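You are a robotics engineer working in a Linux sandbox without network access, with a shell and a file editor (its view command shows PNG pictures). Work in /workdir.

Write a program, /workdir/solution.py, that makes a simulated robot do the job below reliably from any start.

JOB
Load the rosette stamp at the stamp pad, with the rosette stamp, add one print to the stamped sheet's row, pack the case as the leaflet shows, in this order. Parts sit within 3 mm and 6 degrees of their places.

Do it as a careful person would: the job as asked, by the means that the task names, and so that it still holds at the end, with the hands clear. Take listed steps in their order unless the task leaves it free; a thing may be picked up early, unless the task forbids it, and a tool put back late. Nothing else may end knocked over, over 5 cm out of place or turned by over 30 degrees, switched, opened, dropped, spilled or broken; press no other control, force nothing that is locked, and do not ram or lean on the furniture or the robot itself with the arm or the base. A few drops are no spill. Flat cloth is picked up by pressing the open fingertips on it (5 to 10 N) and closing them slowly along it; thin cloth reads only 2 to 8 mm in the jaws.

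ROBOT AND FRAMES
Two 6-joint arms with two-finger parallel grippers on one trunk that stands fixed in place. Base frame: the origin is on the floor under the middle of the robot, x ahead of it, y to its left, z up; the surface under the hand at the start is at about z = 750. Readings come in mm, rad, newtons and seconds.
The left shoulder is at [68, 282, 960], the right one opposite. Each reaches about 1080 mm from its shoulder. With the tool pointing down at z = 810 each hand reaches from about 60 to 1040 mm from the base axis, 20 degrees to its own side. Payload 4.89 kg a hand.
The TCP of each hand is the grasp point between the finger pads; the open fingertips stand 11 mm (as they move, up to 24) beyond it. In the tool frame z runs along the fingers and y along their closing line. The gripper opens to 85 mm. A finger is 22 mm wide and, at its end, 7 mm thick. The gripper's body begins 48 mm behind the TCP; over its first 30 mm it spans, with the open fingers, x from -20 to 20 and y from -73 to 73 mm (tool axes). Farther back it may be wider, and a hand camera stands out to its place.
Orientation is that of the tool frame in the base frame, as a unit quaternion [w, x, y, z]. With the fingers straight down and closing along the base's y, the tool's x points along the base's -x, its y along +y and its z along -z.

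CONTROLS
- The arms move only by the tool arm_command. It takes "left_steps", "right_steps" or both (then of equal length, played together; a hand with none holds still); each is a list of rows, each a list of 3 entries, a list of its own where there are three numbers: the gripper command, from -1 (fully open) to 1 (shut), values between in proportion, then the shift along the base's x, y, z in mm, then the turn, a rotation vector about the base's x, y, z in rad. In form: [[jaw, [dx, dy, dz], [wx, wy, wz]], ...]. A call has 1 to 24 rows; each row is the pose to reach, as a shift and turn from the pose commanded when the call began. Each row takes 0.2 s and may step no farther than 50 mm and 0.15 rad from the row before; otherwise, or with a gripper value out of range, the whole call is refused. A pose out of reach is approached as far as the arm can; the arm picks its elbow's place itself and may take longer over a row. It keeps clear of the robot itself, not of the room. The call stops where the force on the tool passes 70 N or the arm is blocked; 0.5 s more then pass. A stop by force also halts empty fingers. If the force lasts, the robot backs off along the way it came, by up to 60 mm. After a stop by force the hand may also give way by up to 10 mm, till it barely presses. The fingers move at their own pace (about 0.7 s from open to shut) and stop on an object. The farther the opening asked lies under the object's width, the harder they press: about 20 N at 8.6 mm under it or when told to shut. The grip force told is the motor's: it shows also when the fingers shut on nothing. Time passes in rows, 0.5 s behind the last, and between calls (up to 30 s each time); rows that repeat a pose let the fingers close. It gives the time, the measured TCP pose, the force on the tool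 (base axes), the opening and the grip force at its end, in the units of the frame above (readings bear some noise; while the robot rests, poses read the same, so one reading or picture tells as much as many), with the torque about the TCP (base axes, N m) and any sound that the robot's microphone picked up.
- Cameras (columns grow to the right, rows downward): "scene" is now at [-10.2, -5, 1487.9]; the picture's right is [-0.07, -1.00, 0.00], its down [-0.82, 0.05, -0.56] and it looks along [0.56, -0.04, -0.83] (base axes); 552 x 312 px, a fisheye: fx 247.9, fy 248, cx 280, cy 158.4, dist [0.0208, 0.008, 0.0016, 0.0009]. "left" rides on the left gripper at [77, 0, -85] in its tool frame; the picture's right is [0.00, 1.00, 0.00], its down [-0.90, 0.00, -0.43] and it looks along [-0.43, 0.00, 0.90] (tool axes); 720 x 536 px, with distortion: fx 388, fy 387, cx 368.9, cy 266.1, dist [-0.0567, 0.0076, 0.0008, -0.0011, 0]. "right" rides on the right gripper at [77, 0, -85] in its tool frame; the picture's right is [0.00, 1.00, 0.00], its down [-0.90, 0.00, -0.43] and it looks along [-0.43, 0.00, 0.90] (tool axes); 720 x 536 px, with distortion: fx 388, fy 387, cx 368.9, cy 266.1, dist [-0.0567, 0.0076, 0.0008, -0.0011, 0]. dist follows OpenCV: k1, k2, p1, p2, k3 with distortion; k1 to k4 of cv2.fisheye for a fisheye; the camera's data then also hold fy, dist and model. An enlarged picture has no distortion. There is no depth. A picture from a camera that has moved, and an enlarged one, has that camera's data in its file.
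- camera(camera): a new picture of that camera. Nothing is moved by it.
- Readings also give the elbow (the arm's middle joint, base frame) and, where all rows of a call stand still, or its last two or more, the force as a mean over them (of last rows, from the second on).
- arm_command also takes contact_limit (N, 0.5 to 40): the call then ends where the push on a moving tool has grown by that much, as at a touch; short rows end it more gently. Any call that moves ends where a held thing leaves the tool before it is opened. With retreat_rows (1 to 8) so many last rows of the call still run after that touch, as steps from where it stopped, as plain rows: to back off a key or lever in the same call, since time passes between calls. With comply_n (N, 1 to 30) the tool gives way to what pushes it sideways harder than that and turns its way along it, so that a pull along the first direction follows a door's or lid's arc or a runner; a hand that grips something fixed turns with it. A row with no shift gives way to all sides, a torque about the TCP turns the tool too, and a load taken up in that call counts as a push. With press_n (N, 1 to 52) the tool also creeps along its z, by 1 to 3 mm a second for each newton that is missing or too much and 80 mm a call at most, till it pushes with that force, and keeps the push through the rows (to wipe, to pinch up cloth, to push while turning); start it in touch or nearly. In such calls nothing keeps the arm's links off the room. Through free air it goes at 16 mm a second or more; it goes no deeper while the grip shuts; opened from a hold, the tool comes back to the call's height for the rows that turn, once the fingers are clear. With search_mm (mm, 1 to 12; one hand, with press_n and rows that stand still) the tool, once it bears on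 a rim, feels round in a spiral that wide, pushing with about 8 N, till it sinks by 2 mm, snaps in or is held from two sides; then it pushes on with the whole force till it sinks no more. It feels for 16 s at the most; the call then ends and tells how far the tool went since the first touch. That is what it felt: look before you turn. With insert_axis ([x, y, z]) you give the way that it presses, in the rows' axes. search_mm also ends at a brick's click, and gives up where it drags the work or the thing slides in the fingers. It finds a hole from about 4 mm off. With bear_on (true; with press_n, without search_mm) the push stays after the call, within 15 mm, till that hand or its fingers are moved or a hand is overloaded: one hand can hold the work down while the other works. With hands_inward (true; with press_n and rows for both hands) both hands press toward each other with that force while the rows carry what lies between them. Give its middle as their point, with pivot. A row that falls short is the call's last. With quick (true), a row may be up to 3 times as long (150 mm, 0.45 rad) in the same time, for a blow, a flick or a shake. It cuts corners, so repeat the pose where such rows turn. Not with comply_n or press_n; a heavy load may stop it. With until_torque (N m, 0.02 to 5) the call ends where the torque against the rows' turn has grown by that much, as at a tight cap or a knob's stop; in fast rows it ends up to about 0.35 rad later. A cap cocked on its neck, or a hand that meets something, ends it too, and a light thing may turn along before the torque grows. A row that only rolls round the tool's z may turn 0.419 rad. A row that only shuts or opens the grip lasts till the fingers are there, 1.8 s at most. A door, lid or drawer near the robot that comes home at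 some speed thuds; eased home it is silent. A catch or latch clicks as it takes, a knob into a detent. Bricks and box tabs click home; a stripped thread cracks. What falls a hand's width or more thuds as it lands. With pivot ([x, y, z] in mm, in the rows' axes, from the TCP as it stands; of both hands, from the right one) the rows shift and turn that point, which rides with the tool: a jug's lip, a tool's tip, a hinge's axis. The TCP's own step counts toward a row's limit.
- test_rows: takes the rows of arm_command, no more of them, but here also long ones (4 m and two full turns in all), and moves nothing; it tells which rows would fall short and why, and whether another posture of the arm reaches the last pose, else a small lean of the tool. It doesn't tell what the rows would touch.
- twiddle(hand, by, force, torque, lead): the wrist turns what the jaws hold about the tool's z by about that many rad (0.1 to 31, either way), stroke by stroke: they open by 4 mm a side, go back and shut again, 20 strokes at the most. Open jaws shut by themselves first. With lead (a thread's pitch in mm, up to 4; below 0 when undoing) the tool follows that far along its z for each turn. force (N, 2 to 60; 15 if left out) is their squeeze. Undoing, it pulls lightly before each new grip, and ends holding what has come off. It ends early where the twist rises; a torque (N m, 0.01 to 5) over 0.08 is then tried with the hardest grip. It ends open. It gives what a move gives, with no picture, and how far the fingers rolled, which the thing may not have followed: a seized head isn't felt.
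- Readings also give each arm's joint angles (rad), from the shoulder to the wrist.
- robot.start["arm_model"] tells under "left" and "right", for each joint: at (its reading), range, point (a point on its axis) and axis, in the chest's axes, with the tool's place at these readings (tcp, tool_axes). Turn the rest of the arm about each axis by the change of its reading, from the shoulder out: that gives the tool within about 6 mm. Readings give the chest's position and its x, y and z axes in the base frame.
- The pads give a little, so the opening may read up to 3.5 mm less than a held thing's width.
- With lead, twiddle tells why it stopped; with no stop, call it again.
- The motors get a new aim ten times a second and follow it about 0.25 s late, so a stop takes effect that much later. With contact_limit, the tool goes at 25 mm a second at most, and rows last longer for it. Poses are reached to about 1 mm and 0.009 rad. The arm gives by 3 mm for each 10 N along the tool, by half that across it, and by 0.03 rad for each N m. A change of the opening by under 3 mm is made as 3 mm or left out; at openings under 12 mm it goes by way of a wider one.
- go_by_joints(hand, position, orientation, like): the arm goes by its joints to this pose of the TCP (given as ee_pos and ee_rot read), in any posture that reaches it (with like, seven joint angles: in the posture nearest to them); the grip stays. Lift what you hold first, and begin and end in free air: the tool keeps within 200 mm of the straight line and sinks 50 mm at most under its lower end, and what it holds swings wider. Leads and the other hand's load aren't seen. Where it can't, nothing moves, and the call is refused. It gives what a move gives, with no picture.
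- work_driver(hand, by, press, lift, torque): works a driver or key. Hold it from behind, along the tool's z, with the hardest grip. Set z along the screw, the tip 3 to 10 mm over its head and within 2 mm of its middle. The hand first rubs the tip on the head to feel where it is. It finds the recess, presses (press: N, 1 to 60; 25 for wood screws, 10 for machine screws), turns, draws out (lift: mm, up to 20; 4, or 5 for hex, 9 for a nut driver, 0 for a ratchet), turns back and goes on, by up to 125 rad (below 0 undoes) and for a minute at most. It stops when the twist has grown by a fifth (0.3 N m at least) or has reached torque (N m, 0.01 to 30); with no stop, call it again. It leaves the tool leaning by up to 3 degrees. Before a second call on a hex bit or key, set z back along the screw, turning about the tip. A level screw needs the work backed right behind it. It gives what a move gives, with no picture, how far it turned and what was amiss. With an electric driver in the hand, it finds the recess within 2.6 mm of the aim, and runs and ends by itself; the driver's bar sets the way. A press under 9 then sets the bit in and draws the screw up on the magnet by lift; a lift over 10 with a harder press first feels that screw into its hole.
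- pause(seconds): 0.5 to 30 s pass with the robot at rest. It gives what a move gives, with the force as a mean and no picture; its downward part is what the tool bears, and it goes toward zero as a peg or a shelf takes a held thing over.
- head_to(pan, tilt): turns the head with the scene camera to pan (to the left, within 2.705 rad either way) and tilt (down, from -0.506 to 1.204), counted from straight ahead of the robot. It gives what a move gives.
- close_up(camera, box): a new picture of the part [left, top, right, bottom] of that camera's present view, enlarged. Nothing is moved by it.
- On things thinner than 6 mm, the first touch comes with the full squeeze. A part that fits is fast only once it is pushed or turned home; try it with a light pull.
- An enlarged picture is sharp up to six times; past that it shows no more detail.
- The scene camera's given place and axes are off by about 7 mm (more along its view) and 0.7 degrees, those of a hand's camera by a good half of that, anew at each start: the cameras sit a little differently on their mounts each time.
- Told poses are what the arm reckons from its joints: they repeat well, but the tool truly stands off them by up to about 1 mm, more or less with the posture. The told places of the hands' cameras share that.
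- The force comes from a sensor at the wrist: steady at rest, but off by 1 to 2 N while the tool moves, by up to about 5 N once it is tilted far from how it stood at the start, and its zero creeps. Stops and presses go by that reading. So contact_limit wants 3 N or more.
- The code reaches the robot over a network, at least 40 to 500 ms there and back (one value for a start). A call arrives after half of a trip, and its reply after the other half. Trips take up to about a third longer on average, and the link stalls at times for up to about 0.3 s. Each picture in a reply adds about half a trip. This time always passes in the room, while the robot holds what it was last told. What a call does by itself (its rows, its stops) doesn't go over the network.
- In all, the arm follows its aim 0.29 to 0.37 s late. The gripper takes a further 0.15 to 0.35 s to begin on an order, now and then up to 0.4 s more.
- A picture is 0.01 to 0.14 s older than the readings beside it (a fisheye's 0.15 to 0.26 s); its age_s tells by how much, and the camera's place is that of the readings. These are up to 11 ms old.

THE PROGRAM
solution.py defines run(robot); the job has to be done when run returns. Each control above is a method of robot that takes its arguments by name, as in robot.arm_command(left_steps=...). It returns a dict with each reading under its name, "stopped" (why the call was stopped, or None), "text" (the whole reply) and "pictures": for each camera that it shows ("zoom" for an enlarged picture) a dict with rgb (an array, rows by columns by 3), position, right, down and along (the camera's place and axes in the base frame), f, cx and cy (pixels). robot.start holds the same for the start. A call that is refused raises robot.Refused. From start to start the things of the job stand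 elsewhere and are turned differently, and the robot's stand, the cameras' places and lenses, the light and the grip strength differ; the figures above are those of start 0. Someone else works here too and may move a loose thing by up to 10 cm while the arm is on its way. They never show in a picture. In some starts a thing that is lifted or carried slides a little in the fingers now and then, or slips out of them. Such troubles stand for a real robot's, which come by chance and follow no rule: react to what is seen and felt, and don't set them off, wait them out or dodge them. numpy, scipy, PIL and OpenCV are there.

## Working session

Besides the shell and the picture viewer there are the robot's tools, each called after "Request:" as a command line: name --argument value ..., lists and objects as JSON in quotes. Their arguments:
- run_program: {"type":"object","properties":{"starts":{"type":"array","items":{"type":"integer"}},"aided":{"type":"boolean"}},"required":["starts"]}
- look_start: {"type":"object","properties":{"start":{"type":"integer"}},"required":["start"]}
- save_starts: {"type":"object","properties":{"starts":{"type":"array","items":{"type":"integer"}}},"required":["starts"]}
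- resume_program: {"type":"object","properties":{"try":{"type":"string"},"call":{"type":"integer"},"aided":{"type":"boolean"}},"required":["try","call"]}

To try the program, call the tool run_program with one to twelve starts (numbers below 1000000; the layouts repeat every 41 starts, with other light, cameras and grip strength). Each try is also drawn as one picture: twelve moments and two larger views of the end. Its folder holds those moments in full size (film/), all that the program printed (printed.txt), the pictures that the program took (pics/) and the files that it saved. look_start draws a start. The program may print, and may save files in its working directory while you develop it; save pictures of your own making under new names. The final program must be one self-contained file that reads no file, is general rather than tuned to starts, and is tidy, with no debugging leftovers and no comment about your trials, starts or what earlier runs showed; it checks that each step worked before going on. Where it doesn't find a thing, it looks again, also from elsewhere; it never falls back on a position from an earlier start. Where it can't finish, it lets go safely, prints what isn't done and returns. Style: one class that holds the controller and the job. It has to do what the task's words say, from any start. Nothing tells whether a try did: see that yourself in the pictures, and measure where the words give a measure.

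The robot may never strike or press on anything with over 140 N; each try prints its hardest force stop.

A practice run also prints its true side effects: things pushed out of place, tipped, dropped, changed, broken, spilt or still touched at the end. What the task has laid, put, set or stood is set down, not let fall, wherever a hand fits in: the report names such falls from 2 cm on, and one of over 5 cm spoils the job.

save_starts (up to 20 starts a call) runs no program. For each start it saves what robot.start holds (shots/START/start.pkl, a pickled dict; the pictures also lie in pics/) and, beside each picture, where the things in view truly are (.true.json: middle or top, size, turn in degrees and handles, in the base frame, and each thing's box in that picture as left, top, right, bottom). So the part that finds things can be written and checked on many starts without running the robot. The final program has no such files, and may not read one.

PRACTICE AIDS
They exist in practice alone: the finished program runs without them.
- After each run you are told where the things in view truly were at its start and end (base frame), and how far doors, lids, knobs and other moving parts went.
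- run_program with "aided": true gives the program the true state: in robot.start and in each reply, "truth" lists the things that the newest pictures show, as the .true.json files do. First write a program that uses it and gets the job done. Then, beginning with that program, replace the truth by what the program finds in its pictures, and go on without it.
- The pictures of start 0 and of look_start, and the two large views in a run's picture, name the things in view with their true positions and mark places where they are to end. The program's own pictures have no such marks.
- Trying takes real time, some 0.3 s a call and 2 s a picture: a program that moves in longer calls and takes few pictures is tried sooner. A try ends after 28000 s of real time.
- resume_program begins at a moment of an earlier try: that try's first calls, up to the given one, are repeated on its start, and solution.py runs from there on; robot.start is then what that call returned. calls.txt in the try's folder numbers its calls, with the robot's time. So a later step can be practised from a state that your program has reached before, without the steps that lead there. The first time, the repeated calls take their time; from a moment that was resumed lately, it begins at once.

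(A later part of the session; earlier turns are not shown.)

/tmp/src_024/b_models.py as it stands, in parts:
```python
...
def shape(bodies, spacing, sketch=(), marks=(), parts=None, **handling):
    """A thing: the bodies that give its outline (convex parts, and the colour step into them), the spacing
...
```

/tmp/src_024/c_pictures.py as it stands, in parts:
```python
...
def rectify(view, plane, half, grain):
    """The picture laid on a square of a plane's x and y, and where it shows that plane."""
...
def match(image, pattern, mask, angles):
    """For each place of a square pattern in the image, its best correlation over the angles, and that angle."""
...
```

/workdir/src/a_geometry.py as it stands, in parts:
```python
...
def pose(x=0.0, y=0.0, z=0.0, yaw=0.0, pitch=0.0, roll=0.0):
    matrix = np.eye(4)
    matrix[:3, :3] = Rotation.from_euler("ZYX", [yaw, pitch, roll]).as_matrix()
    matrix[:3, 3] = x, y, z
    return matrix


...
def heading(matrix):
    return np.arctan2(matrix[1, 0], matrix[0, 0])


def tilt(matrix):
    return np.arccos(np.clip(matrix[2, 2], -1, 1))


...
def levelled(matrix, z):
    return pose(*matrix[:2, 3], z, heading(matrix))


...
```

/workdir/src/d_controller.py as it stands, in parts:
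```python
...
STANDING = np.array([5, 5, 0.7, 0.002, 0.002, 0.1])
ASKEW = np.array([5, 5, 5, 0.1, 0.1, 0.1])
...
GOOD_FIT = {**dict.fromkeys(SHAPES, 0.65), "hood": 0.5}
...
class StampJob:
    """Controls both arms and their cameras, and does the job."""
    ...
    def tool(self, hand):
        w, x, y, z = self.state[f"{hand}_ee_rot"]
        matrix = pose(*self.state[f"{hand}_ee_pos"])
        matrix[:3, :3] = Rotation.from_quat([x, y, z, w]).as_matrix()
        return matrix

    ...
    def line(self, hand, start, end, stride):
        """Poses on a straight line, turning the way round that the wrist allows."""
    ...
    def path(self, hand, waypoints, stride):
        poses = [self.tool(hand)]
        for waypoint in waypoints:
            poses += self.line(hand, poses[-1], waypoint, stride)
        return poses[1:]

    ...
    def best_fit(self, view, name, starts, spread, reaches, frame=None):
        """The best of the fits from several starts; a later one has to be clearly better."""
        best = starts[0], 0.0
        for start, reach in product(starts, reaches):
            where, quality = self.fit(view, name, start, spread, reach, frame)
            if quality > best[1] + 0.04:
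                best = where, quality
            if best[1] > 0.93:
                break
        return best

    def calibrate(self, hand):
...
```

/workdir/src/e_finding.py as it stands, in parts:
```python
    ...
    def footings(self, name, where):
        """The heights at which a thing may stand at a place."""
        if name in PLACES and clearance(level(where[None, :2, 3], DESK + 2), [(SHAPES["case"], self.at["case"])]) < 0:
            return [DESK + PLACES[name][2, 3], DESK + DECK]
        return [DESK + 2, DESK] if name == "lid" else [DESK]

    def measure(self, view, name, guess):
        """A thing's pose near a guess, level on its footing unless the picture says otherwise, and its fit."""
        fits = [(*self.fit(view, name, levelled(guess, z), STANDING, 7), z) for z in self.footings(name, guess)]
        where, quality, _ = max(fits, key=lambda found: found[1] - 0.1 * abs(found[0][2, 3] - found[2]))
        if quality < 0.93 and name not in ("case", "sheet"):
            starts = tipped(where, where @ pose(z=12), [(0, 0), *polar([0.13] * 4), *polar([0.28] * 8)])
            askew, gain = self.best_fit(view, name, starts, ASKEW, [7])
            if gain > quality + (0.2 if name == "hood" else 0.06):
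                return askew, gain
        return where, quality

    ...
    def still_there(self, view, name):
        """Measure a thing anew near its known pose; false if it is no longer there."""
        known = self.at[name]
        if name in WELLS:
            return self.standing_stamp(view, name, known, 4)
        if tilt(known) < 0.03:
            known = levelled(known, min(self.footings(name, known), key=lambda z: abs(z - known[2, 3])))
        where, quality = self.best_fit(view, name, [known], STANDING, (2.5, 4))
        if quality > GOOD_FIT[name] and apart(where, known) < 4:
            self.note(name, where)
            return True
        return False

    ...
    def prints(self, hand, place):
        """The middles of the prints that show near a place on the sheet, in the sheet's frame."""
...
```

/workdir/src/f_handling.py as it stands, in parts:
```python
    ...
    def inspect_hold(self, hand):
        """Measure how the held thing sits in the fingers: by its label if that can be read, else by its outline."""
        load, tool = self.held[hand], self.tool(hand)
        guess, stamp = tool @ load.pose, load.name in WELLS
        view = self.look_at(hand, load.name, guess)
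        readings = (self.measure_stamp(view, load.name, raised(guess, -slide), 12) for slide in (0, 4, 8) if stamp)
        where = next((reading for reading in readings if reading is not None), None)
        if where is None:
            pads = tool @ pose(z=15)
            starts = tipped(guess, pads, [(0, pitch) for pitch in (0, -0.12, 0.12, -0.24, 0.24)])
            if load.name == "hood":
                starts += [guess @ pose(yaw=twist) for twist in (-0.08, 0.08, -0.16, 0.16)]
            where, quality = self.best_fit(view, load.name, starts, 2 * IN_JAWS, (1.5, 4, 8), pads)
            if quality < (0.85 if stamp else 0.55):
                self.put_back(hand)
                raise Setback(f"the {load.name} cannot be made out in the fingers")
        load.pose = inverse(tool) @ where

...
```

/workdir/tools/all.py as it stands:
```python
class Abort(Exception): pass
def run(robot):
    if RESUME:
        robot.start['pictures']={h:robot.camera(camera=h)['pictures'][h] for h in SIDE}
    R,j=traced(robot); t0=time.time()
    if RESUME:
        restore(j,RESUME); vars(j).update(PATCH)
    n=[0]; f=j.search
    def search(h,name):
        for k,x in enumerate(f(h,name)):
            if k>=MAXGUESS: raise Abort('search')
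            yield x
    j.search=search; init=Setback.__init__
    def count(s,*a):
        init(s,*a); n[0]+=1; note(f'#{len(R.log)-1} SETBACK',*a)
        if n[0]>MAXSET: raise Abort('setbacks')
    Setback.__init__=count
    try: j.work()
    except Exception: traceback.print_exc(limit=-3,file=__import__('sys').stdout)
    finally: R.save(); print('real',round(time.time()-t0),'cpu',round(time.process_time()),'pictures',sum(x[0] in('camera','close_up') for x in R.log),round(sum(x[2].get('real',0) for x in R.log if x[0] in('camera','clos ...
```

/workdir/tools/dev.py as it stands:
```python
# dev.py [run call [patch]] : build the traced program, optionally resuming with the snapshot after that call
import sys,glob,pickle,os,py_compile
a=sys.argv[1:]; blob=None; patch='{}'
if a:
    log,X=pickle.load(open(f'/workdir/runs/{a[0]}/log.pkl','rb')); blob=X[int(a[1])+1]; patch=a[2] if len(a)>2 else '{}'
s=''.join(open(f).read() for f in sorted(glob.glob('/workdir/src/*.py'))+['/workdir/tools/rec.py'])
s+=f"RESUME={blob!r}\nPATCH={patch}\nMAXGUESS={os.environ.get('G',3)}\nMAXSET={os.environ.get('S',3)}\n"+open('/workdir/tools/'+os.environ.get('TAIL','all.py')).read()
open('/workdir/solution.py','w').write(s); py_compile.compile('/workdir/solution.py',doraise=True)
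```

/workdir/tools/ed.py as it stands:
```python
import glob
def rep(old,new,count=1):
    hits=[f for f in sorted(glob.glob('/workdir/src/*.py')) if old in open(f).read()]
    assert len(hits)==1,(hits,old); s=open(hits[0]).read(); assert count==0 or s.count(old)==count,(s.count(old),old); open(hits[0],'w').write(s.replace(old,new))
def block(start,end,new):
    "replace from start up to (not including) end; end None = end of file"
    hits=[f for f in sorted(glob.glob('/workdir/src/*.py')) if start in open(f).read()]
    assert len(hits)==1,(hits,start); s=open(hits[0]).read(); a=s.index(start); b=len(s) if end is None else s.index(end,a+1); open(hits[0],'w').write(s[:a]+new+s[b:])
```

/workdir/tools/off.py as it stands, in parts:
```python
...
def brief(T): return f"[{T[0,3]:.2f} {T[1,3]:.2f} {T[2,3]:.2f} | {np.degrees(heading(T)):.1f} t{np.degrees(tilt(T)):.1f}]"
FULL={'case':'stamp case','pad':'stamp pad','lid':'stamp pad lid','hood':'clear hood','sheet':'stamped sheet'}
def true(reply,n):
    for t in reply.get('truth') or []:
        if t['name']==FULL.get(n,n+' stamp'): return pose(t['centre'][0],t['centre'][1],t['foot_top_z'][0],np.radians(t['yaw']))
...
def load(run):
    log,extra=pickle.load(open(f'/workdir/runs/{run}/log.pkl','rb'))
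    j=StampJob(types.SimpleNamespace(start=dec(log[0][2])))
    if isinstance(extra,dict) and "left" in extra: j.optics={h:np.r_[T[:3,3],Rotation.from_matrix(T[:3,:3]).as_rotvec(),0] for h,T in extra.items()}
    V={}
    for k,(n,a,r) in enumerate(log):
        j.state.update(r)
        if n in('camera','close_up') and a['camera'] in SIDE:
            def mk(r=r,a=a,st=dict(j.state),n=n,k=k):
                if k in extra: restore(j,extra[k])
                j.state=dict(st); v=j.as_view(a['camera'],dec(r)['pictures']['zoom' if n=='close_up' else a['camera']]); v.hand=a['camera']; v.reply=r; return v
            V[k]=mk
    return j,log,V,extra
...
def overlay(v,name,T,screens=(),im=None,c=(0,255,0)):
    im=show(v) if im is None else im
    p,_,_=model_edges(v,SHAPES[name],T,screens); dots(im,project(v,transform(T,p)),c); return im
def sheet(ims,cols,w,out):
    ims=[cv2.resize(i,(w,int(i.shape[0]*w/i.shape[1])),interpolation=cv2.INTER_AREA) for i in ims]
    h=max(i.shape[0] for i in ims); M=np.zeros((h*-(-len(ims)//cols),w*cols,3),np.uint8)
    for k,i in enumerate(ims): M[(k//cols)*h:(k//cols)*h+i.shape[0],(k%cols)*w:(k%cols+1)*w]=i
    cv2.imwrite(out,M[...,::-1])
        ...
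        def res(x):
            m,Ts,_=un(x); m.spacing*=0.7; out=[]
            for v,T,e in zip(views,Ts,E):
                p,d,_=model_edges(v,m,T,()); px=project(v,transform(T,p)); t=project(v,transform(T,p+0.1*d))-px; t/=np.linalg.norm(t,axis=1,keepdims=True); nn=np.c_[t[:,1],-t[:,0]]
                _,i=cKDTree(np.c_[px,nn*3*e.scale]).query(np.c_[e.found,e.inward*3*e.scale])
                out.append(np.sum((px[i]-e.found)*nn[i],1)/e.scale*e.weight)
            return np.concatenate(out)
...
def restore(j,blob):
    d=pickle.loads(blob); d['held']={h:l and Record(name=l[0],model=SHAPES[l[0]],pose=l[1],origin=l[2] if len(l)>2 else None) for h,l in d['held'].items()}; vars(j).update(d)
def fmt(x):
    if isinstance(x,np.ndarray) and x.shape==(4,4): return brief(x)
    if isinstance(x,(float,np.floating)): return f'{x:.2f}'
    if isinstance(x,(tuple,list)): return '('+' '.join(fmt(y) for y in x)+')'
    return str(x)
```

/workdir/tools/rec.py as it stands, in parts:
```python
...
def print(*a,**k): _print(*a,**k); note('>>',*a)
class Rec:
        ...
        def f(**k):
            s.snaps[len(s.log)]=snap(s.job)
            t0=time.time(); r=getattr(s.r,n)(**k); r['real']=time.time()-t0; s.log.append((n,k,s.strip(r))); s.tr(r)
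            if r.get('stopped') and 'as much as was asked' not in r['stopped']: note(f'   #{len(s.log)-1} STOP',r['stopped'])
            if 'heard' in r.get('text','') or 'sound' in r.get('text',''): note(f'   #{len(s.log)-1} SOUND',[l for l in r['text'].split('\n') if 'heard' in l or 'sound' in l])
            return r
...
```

```bash
cd /workdir && cat > /tmp/e.py <<'E'
from ed import *
rep('''            if gain > quality + (0.2 if name == "hood" else 0.06):
''','''            if gain > quality + (0.2 if name == "hood" or tilt(askew) < 0.06 else 0.06):
''')
rep('''        if tilt(known) < 0.03:
            known = levelled(known, min(self.footings(name, known), key=lambda z: abs(z - known[2, 3])))
        where, quality = self.best_fit(view, name, [known], STANDING, (2.5, 4))
''','''        flat = tilt(known) < 0.04
        if flat:
            known = levelled(known, min(self.footings(name, known), key=lambda z: abs(z - known[2, 3])))
        where, quality = self.best_fit(view, name, [known], STANDING if flat else ASKEW, (2.5, 4))
''')
E
cd tools && PYTHONPATH=. python3 /tmp/e.py; cd ..; grep -v ">>" runs/024_start100/trace.txt | grep -B6 -A5 "SETB" | cut -c1-150 | head -30;  grep -v ">>" runs/024_start110/trace.txt | grep -B4 -A3 "SETBACK the hood" | cut -c1-150; grep -v ">>" runs/024_start104/trace.txt | grep -B3 -A3 "SETBACK" | cut -c1-150;  grep -v ">>" runs/024_start105/trace.txt | grep -B3 -A3 "SETBACK" | cut -c1-150
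```

```text
#232 t474  still case True [592.8 -260.2 750.4 | -91.1 t0.0] 0.99 true [593.0, -261.0] 750.0 -91.0 t0
#233 t474  hold heart [-0.1  -0.05 -0.09] [-0.04 -0.09 -1.  ] 1.00 13.2 true [613.0, -333.0] 791.0 -90.0 t1
#235 t480  feel False [-0.28 -0.15  1.06] [0.5 0.5 0.5]
#239 t487 exam heart True [611.8 -332.5 757.0 | -70.0 t0.0] 1.00 true [612.0, -333.0] 756.0 -70.0 t0
#239 t487  still case True [593.4 -260.2 750.2 | -91.1 t0.0] 1.00 true [593.0, -261.0] 750.0 -91.0 t0
#239 t487 PLACED heart False [ 0.3  -0.24  1.2 ] 21.07 0.01
#239 SETBACK the heart does not sit right
#241 t490 exam heart True [611.7 -332.5 757.0 | -70.0 t0.0] 1.00 true [612.0, -333.0] 756.0 -70.0 t0
#241 t490 grip heart ('right', [150.0, -0.0, 0.0], [0.0, -0.0, 35.0])
#243 t496  still heart True [611.3 -333.0 756.7 | -70.0 t0.0] 1.00 true [612.0, -333.0] 756.0 -70.0 t0
#248 t507  still case True [592.7 -260.3 750.6 | -91.1 t0.0] 0.99 true [593.0, -261.0] 750.0 -91.0 t0
#249 t507  hold heart [ 0.26 -0.15 -0.32] [-0.18  0.14  0.  ] 1.00 13.5 true [613.0, -333.0] 792.0 -91.0 t0
--
#329 t654  still arrow True [571.1 -331.8 756.1 | -89.9 t0.0] 1.00 true [572.0, -333.0] 756.0 -90.0 t0
#329 t654 PLACED arrow True [0.1  0.15 0.65] 1.21 0.01
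#331 t664 exam hood True [709.3 -254.5 750.5 | 92.9 t0.0] 0.83 true [710.0, -255.0] 750.0 -87.0 t0
#331 t664 grip hood ('right', [-90.0, -0.0, 0.0], [0.0, 0.0, 62.0])
#333 t667  still hood True [708.5 -254.1 750.3 | 92.9 t0.0] 0.84 true [710.0, -255.0] 750.0 -87.0 t0
   #336 STOP stopped in row 8 (right hand): the held thing left the tool; the commanded pose is now the measured one
#336 SETBACK the hood slipped out of the fingers
#338 t677 exam hood True [711.8 -253.8 750.6 | 92.9 t0.0] 0.84 true [712.0, -254.0] 750.0 -87.0 t0
#338 t677 grip hood ('right', [-90.0, -0.0, 0.0], [0.0, 0.0, 62.0])
#340 t680  still hood True [711.3 -253.3 750.3 | 92.9 t0.0] 0.82 true [712.0, -254.0] 750.0 -87.0 t0
#345 t691  still case True [592.5 -260.3 750.1 | -91.0 t0.0] 1.00 true [593.0, -261.0] 750.0 -91.0 t0
#346 t691  hold hood [ 0.19 -0.4  -0.02] [-0.18  0.04 -0.08] 0.79 21.9 true [594.0, -261.0] 792.0 -91.0 t0
#305 t576 grip hood ('right', [90.0, -0.0, 0.0], [-0.0, -0.0, 62.0])
#307 t579  still hood True [697.8 -148.7 750.1 | -100.4 t0.1] 0.86 true [698.0, -150.0] 750.0 -101.0 t0
#312 t589  still case True [552.6 -147.5 749.9 | -96.8 t0.0] 0.97 true [553.0, -148.0] 750.0 -97.0 t0
#315 t598  feel True [174.01  68.18  22.88] [ 0.2  0.6 -0.8]
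#317 SETBACK the hood cannot be made out in the fingers
#319 t604 exam hood True [704.5 -148.8 750.2 | -106.4 t0.0] 0.97 true [705.0, -150.0] 750.0 -106.0 t0
#319 t604 grip hood ('right', [90.0, -0.0, 0.0], [-0.0, -0.0, 62.0])
#321 t606  still hood True [703.8 -149.0 750.2 | -106.3 t0.1] 0.80 true [705.0, -150.0] 750.0 -106.0 t0
#71 t160 exam rosette True [959.5 214.6 751.4 | -49.0 t0.0] 1.00 true [960.0, 215.0] 750.0 -49.0 t0
#71 t160 grip rosette ('left', [45.0, -14.0, -0.0], [-4.0, -4.0, 37.0])
#73 t163  still rosette True [959.1 214.6 750.7 | -49.0 t0.0] 1.00 true [960.0, 215.0] 750.0 -49.0 t0
#77 SETBACK the fingers did not close on the rosette
#79 t174 exam rosette False guess [959.1 214.6 750.7 | -49.0 t0.0] 1.00 true [1019.0, 294.0] 750.0 -37.0 t0
#83 t180 exam rosette True [1018.6 294.5 750.9 | -37.0 t0.0] 0.99 true [1019.0, 294.0] 750.0 -37.0 t0
#83 t180 grip rosette ('left', [45.0, -29.0, 0.0], [-8.0, -8.0, 38.0])
#58 t133 exam pad True [778.2 211.0 750.6 | -81.1 t0.0] 0.98 true [778.0, 211.0] 750.0 -81.0 t0
#58 t133 grip pad ('left', [0.0, -0.0, 0.0], [-0.0, 0.0, 23.0])
#60 t139  still pad True [778.1 211.1 750.9 | -81.2 t0.0] 0.92 true [778.0, 211.0] 750.0 -81.0 t0
#64 SETBACK the fingers did not close on the pad
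#66 t151 spot [524.8 103.0 750.0 | 0.0 t0.0]
#68 t156 exam pad False guess [778.1 211.1 750.9 | -81.2 t0.0] 0.24 true [765.0, 268.0] 750.0 -81.0 t0
#72 t163 exam pad True [764.6 268.2 750.1 | -81.2 t0.0] 0.97 true [765.0, 268.0] 750.0 -81.0 t0
```

```bash
cd /workdir && cat > /tmp/t2.py <<'E'
import sys; sys.path.insert(0,'/workdir/tools')
from off import *
ims=[]
for run,k in(('024_start110',313),('024_start108',144),('024_start108',158)):
    j,log,V,X=load(run); v=V[k](); l=j.held[v.hand]; g=v.tool@l.pose
    j.look_at=lambda *a:v; j.put_back=lambda h:None; f=StampJob.best_fit; res=[]
    def bf(*a,**kw): r=f(j,*a,**kw); res.append(r); return r
    j.best_fit=bf
    try: j.inspect_hold(v.hand)
    except Setback as s: print(s)
    print(brief(g),fmt(res[-1]),[(t['centre'],t['yaw'],t['tilt']) for t in v.reply['truth'] if t['name']==FULL[l.name]])
    im=overlay(v,l.name,g,c=(255,0,0)); ims.append(overlay(v,l.name,res[-1][0],im=im))
sheet(ims,3,450,'/tmp/m.png')
E
python3 /tmp/t2.py
```

```text
the hood cannot be made out in the fingers
[552.94 -147.69 791.95 | -96.8 t0.2] ([544.88 -146.71 792.78 | -96.8 t6.4] 0.37) [([560.0, -149.0, 819.0], -102.0, 0)]
the pad cannot be made out in the fingers
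[662.21 -181.50 791.66 | -94.0 t0.4] ([661.58 -181.54 792.16 | -93.9 t0.8] 0.46) [([661.0, -182.0, 800.0], -94.0, 9)]
the pad cannot be made out in the fingers
[662.53 -181.06 791.22 | -93.7 t0.4] ([663.12 -181.66 791.70 | -93.8 t0.7] 0.53) [([663.0, -181.0, 799.0], -94.0, 8)]
```

View /tmp/m.png

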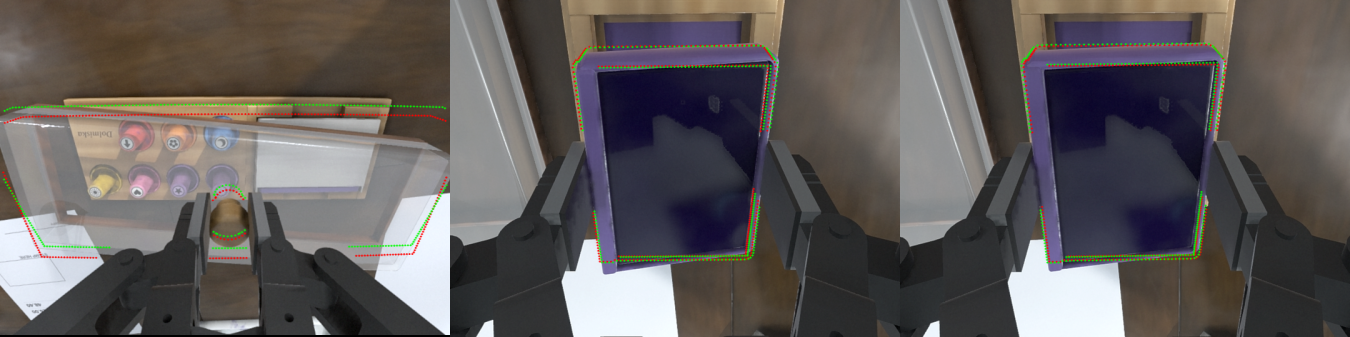

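```bash
cd /workdir && cat > /tmp/e.py <<'E'
from ed import *
rep('''            if best[1] > 0.93:
                break
        return best
''','''            if best[1] > GOOD_FIT[name] + 0.26:
                break
        return best
''')
rep('''                starts += [guess @ pose(yaw=twist) for twist in (-0.08, 0.08, -0.16, 0.16)]
''','''                starts += [guess @ pose(y=slide, yaw=twist)
                           for slide, twist in product((0, -7, 7), (0, -0.08, 0.08, -0.16, 0.16))][1:]
''')
E
cd tools && PYTHONPATH=. python3 /tmp/e.py; cd ..; python3 /tmp/t2.py;  OMP_NUM_THREADS=1 timeout 560 python3 /tmp/reg.py '02[24]_*' | grep -v "start103"
```

```text
[552.94 -147.69 791.95 | -96.8 t0.2] ([558.49 -148.55 790.87 | -102.2 t0.9] 0.76) [([560.0, -149.0, 819.0], -102.0, 0)]
the pad cannot be made out in the fingers
[662.21 -181.50 791.66 | -94.0 t0.4] ([661.58 -181.54 792.16 | -93.9 t0.8] 0.46) [([661.0, -182.0, 800.0], -94.0, 9)]
the pad cannot be made out in the fingers
[662.53 -181.06 791.22 | -93.7 t0.4] ([663.12 -181.66 791.70 | -93.8 t0.7] 0.53) [([663.0, -181.0, 799.0], -94.0, 8)]
578 max time 14.986264705657959
022_start10 113 exam pad d0.56 a1.6 q0.84 tilt old 1.7 new 0.0 true 0 [ 0.    0.36 -0.42]
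022_start11 43 exam lid d0.63 a0.0 q0.94 tilt old 0.0 new 0.0 true 0 [-0.18  0.12 -0.59]
022_start13 122 hold pad d0.61 a1.2 q0.81 tilt old 1.2 new 0.4 true 0 [-0.41 -0.07 -0.44]
022_start15 292 exam hood d1.33 a2.3 q0.64 tilt old 2.3 new 0.0 true 0 [-0.07  0.91 -0.97]
022_start16 359 exam hood d0.88 a1.8 q0.72 tilt old 1.8 new 0.0 true 0 [-0.04  0.77 -0.43]
022_start19 118 still pad d0.00 a0.0 q0.00 tilt old 0.0 new 0.0 true 0 [ 0. -0.  0.]
022_start20 332 exam hood d2.52 a6.5 q0.78 tilt old 4.2 new 2.3 true 0 [ 0.86 -2.27 -0.68]
022_start20 334 exam hood d4.71 a0.4 q0.59 tilt old 0.4 new 0.0 true 0 [-2.24 -1.62 -3.82]
022_start20 366 exam hood d3.69 a3.0 q0.61 tilt old 2.9 new 0.0 true 0 [ 0.45 -2.18 -2.94]
022_start20 386 exam hood d0.02 a0.0 q0.61 tilt old 0.0 new 0.0 true 0 [ 0.01  0.01 -0.02]
024_start106 59 still lid d1.04 a2.9 q1.00 tilt old 12.5 new 15.3 true 15 [0.03 0.41 0.96]
024_start106 170 still pad d0.82 a0.0 q1.00 tilt old 0.0 new 0.0 true 0 [ 0.37 -0.38  0.63]
024_start106 190 still pad d0.74 a0.2 q1.00 tilt old 0.0 new 0.0 true 0 [0.32 0.01 0.67]
024_start108 136 exam pad d1.44 a7.4 q0.92 tilt old 5.7 new 13.1 true 15 [0.19 1.1  0.9 ]
024_start108 138 still pad d3.37 a8.6 q1.00 tilt old 5.7 new 14.3 true 15 [0.63 1.25 3.06]
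024_start108 150 exam pad d1.22 a6.5 q0.91 tilt old 7.3 new 13.8 true 15 [0.16 0.99 0.69]
024_start108 152 still pad d2.65 a6.9 q1.00 tilt old 7.3 new 14.1 true 15 [0.49 1.03 2.39]
024_start108 164 exam pad d1.01 a5.5 q0.94 tilt old 7.8 new 13.4 true 15 [0.17 0.84 0.52]
024_start108 166 still pad d2.51 a6.5 q1.00 tilt old 7.8 new 14.3 true 15 [0.52 0.97 2.25]
024_start108 186 exam pad d0.64 a1.8 q0.78 tilt old 1.8 new 0.0 true 0 [ 0.01  0.42 -0.48]
024_start109 69 exam pad d0.80 a1.3 q0.84 tilt old 1.3 new 0.0 true 0 [ 0.06  0.19 -0.78]
024_start109 141 hold pad d0.02 a0.2 q0.64 tilt old 1.0 new 1.0 true 0 [-0.    0.02  0.01]
024_start110 57 exam lid d4.65 a8.1 q1.00 tilt old 0.0 new 8.0 true 8 [-0.64  0.27  4.6 ]
024_start110 60 still lid d0.00 a0.0 q0.00 tilt old 0.0 new 0.0 true 8 [0. 0. 0.]
024_start111 60 still pad d0.00 a0.0 q0.00 tilt old 0.0 new 0.0 true 0 [0. 0. 0.]
024_start111 141 hold pad d0.74 a1.4 q0.82 tilt old 1.1 new 0.3 true 0 [-0.42  0.18 -0.58]
```

```bash
cd /workdir; cp /tmp/reg.py tools/reg.py; S=8 G=10 python3 tools/dev.py 024_start103 167; sed -n '166,168p' runs/024_start103/calls.txt
```

```text
166 380.5 s arm_command
167 385.3 s arm_command
168 385.6 s close_up
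```

Request:
resume_program --try "024_start103" --call 167 --aided true

```text
start 103: the program ran to its end; ended at 741 s after 162 calls; force stops 0; side effects: none; picture: runs/025_start103/film.png
truly, at the start (base frame, mm): rosette stamp middle [850.0, 273.0, 763.0], turned -140.0 degrees; stamp pad middle [961.0, 317.0, 757.0], turned -41.0 degrees; stamped sheet middle [822.0, 59.0, 750.0], its own corners [[674.0, 165.0, 750.0], [673.0, -45.0, 750.0], [970.0, -46.0, 750.0], [971.0, 164.0, 750.0]], 100% lying open; stamp case middle [599.0, -191.0, 756.0], turned -105.0 degrees; stamp pad lid middle [960.0, 316.0, 758.0], turned -41.0 degrees; star stamp middle [689.0, 237.0, 763.0], turned 156.0 degrees; heart stamp middle [916.0, -123.0, 767.0], turned -60.0 degrees; sun stamp middle [915.0, -170.0, 767.0], turned -96.0 degrees; flower stamp middle [874.0, -126.0, 767.0], turned -59.0 degrees; clear hood middle [771.0, -201.0, 778.0], turned -86.0 degrees; rocker blotter middle [680.0, -615.0, 778.0], turned -84.0 degrees
truly, at the end (base frame, mm): rosette stamp middle [617.0, -202.0, 769.0], turned 75.0 degrees; stamp pad middle [617.0, -124.0, 763.0], turned -105.0 degrees; stamped sheet middle [822.0, 59.0, 750.0], its own corners [[674.0, 165.0, 750.0], [673.0, -45.0, 750.0], [970.0, -46.0, 750.0], [971.0, 164.0, 750.0]], 100% lying open; stamp case middle [599.0, -191.0, 756.0], turned -105.0 degrees; stamp pad lid middle [616.0, -124.0, 764.0], turned -106.0 degrees; star stamp middle [608.0, -233.0, 769.0], turned 112.0 degrees; heart stamp middle [599.0, -265.0, 769.0], turned -104.0 degrees; sun stamp middle [591.0, -297.0, 769.0], turned -45.0 degrees; moon stamp middle [578.0, -191.0, 769.0], turned -106.0 degrees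; flower stamp middle [570.0, -222.0, 769.0], turned -33.0 degrees; arrow stamp middle [561.0, -254.0, 769.0], turned -106.0 degrees; clear hood middle [599.0, -190.0, 784.0], turned -105.0 degrees
truly, parts that move: red ink pad lid turns from 0 (shut) to 125 (open) degrees: -0 at the start, -0 to -0 on the way, -0 at the end; blue ink pad lid turns from 0 (shut) to 125 (open) degrees: -0 at the start, -0 to -0 on the way, -0 at the end; phrase stamp wheel turns from 0 (shut) to 270 (open) degrees: 0 at the start, 0 to 0 on the way, 0 at the end; pre-inked stamp top slides from 0 (shut) to 8 (open) mm: -0 at the start, -0 to -0 on the way, -0 at the end
The print is made and the case is packed.
real 534 cpu 40 pictures 55 74
```

```bash
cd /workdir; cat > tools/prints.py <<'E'
# prints.py 'glob' : the sheet's row before and after the print, rectified -> /tmp/m.png
import sys; sys.path.insert(0,'/workdir/tools')
from off import *
import os,re
ims=[]
for d in sorted(glob.glob('/workdir/runs/'+sys.argv[1])):
    run=os.path.basename(d); j,log,V,X=load(run)
    ks=[int(m[1]) for l in open(d+'/trace.txt') if (m:=re.match(r'#(\d+) t\d+ prints',l))]
    v=V[ks[-1]](); im,_=rectify(v,j.at['sheet']@j.print_place,75,0.33); im=im[150:-150]
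    im=np.ascontiguousarray(np.clip(im*230/np.percentile(im,80),0,255).astype(np.uint8)); h,w=im.shape[:2]
    for dx,dy in((0,1),(0,-1)): cv2.line(im,(w//2,h//2+dy*40),(w//2,h//2+dy*55),(255,0,0),1)
    cv2.putText(im,run[4:],(5,15),0,0.5,(255,0,0),1); ims.append(im)
sheet(ims,3,440,'/tmp/m.png')
E
python3 tools/prints.py '024_*'
```

```text
(no output)
```

View /tmp/m.png

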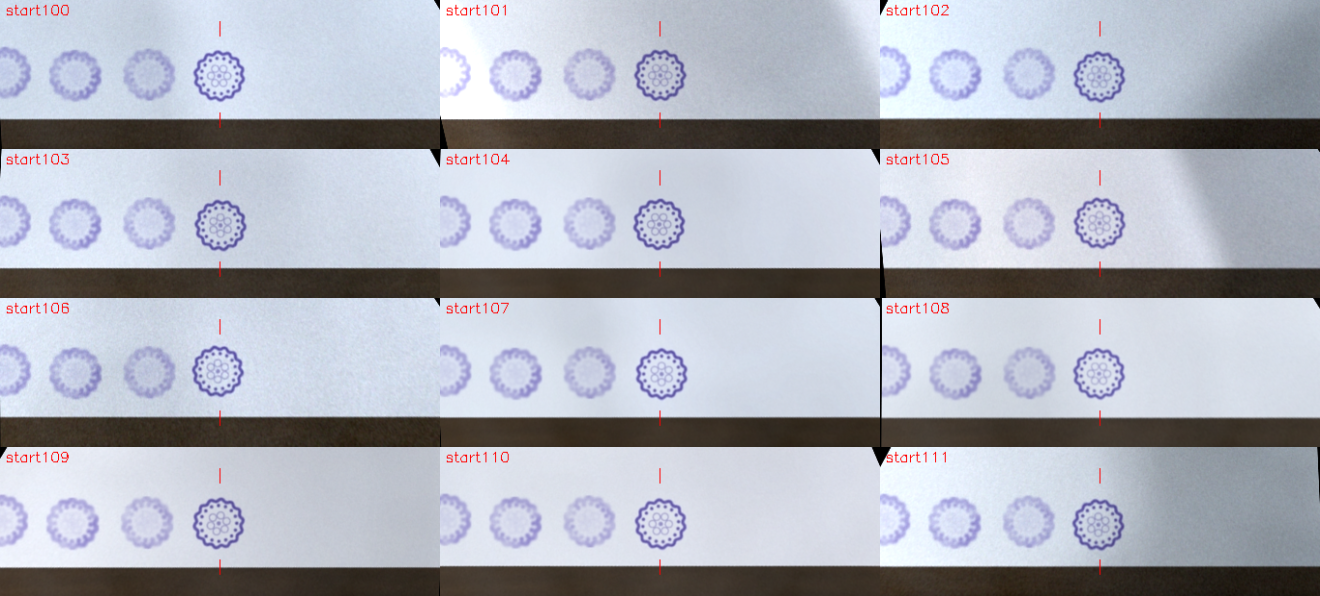

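```bash
cd /workdir && cat > /tmp/t3.py <<'E'
import sys; sys.path.insert(0,'/workdir/tools')
from off import *
import re
ims=[]
for run in('024_start102','024_start107'):
    j,log,V,X=load(run); seen=set()
    for l in open(f'/workdir/runs/{run}/trace.txt'):
        m=re.match(r'#(\d+) t\d+ +still (rosette|star|sun|flower) True',l)
        if m and m[2] not in seen:
            seen.add(m[2]); k=int(m[1]); v=V[k](); restore(j,X[k+1]); T=j.at[m[2]]; t=true(v.reply,m[2])
            im,_=rectify(v,pose(*T[:2,3],T[2,3]+27,heading(t)),17,0.1); im=np.ascontiguousarray(np.clip(im[::-1]*1.2,0,255).astype(np.uint8)); cv2.putText(im,m[2],(5,20),0,0.7,(255,255,0),2); ims.append(im)
sheet(ims,4,300,'/tmp/m.png')
E
python3 /tmp/t3.py
```

```text
(no output)
```

View /tmp/m.png

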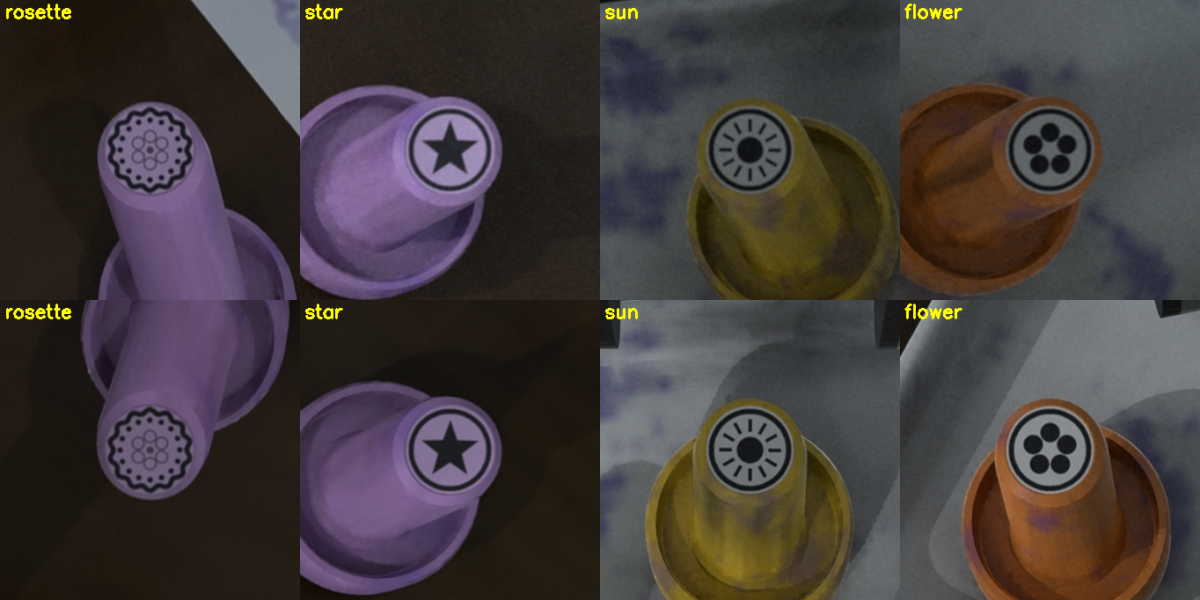

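```bash
cd /workdir && S=20 G=14 python3 tools/dev.py
```

```text
(no output)
```

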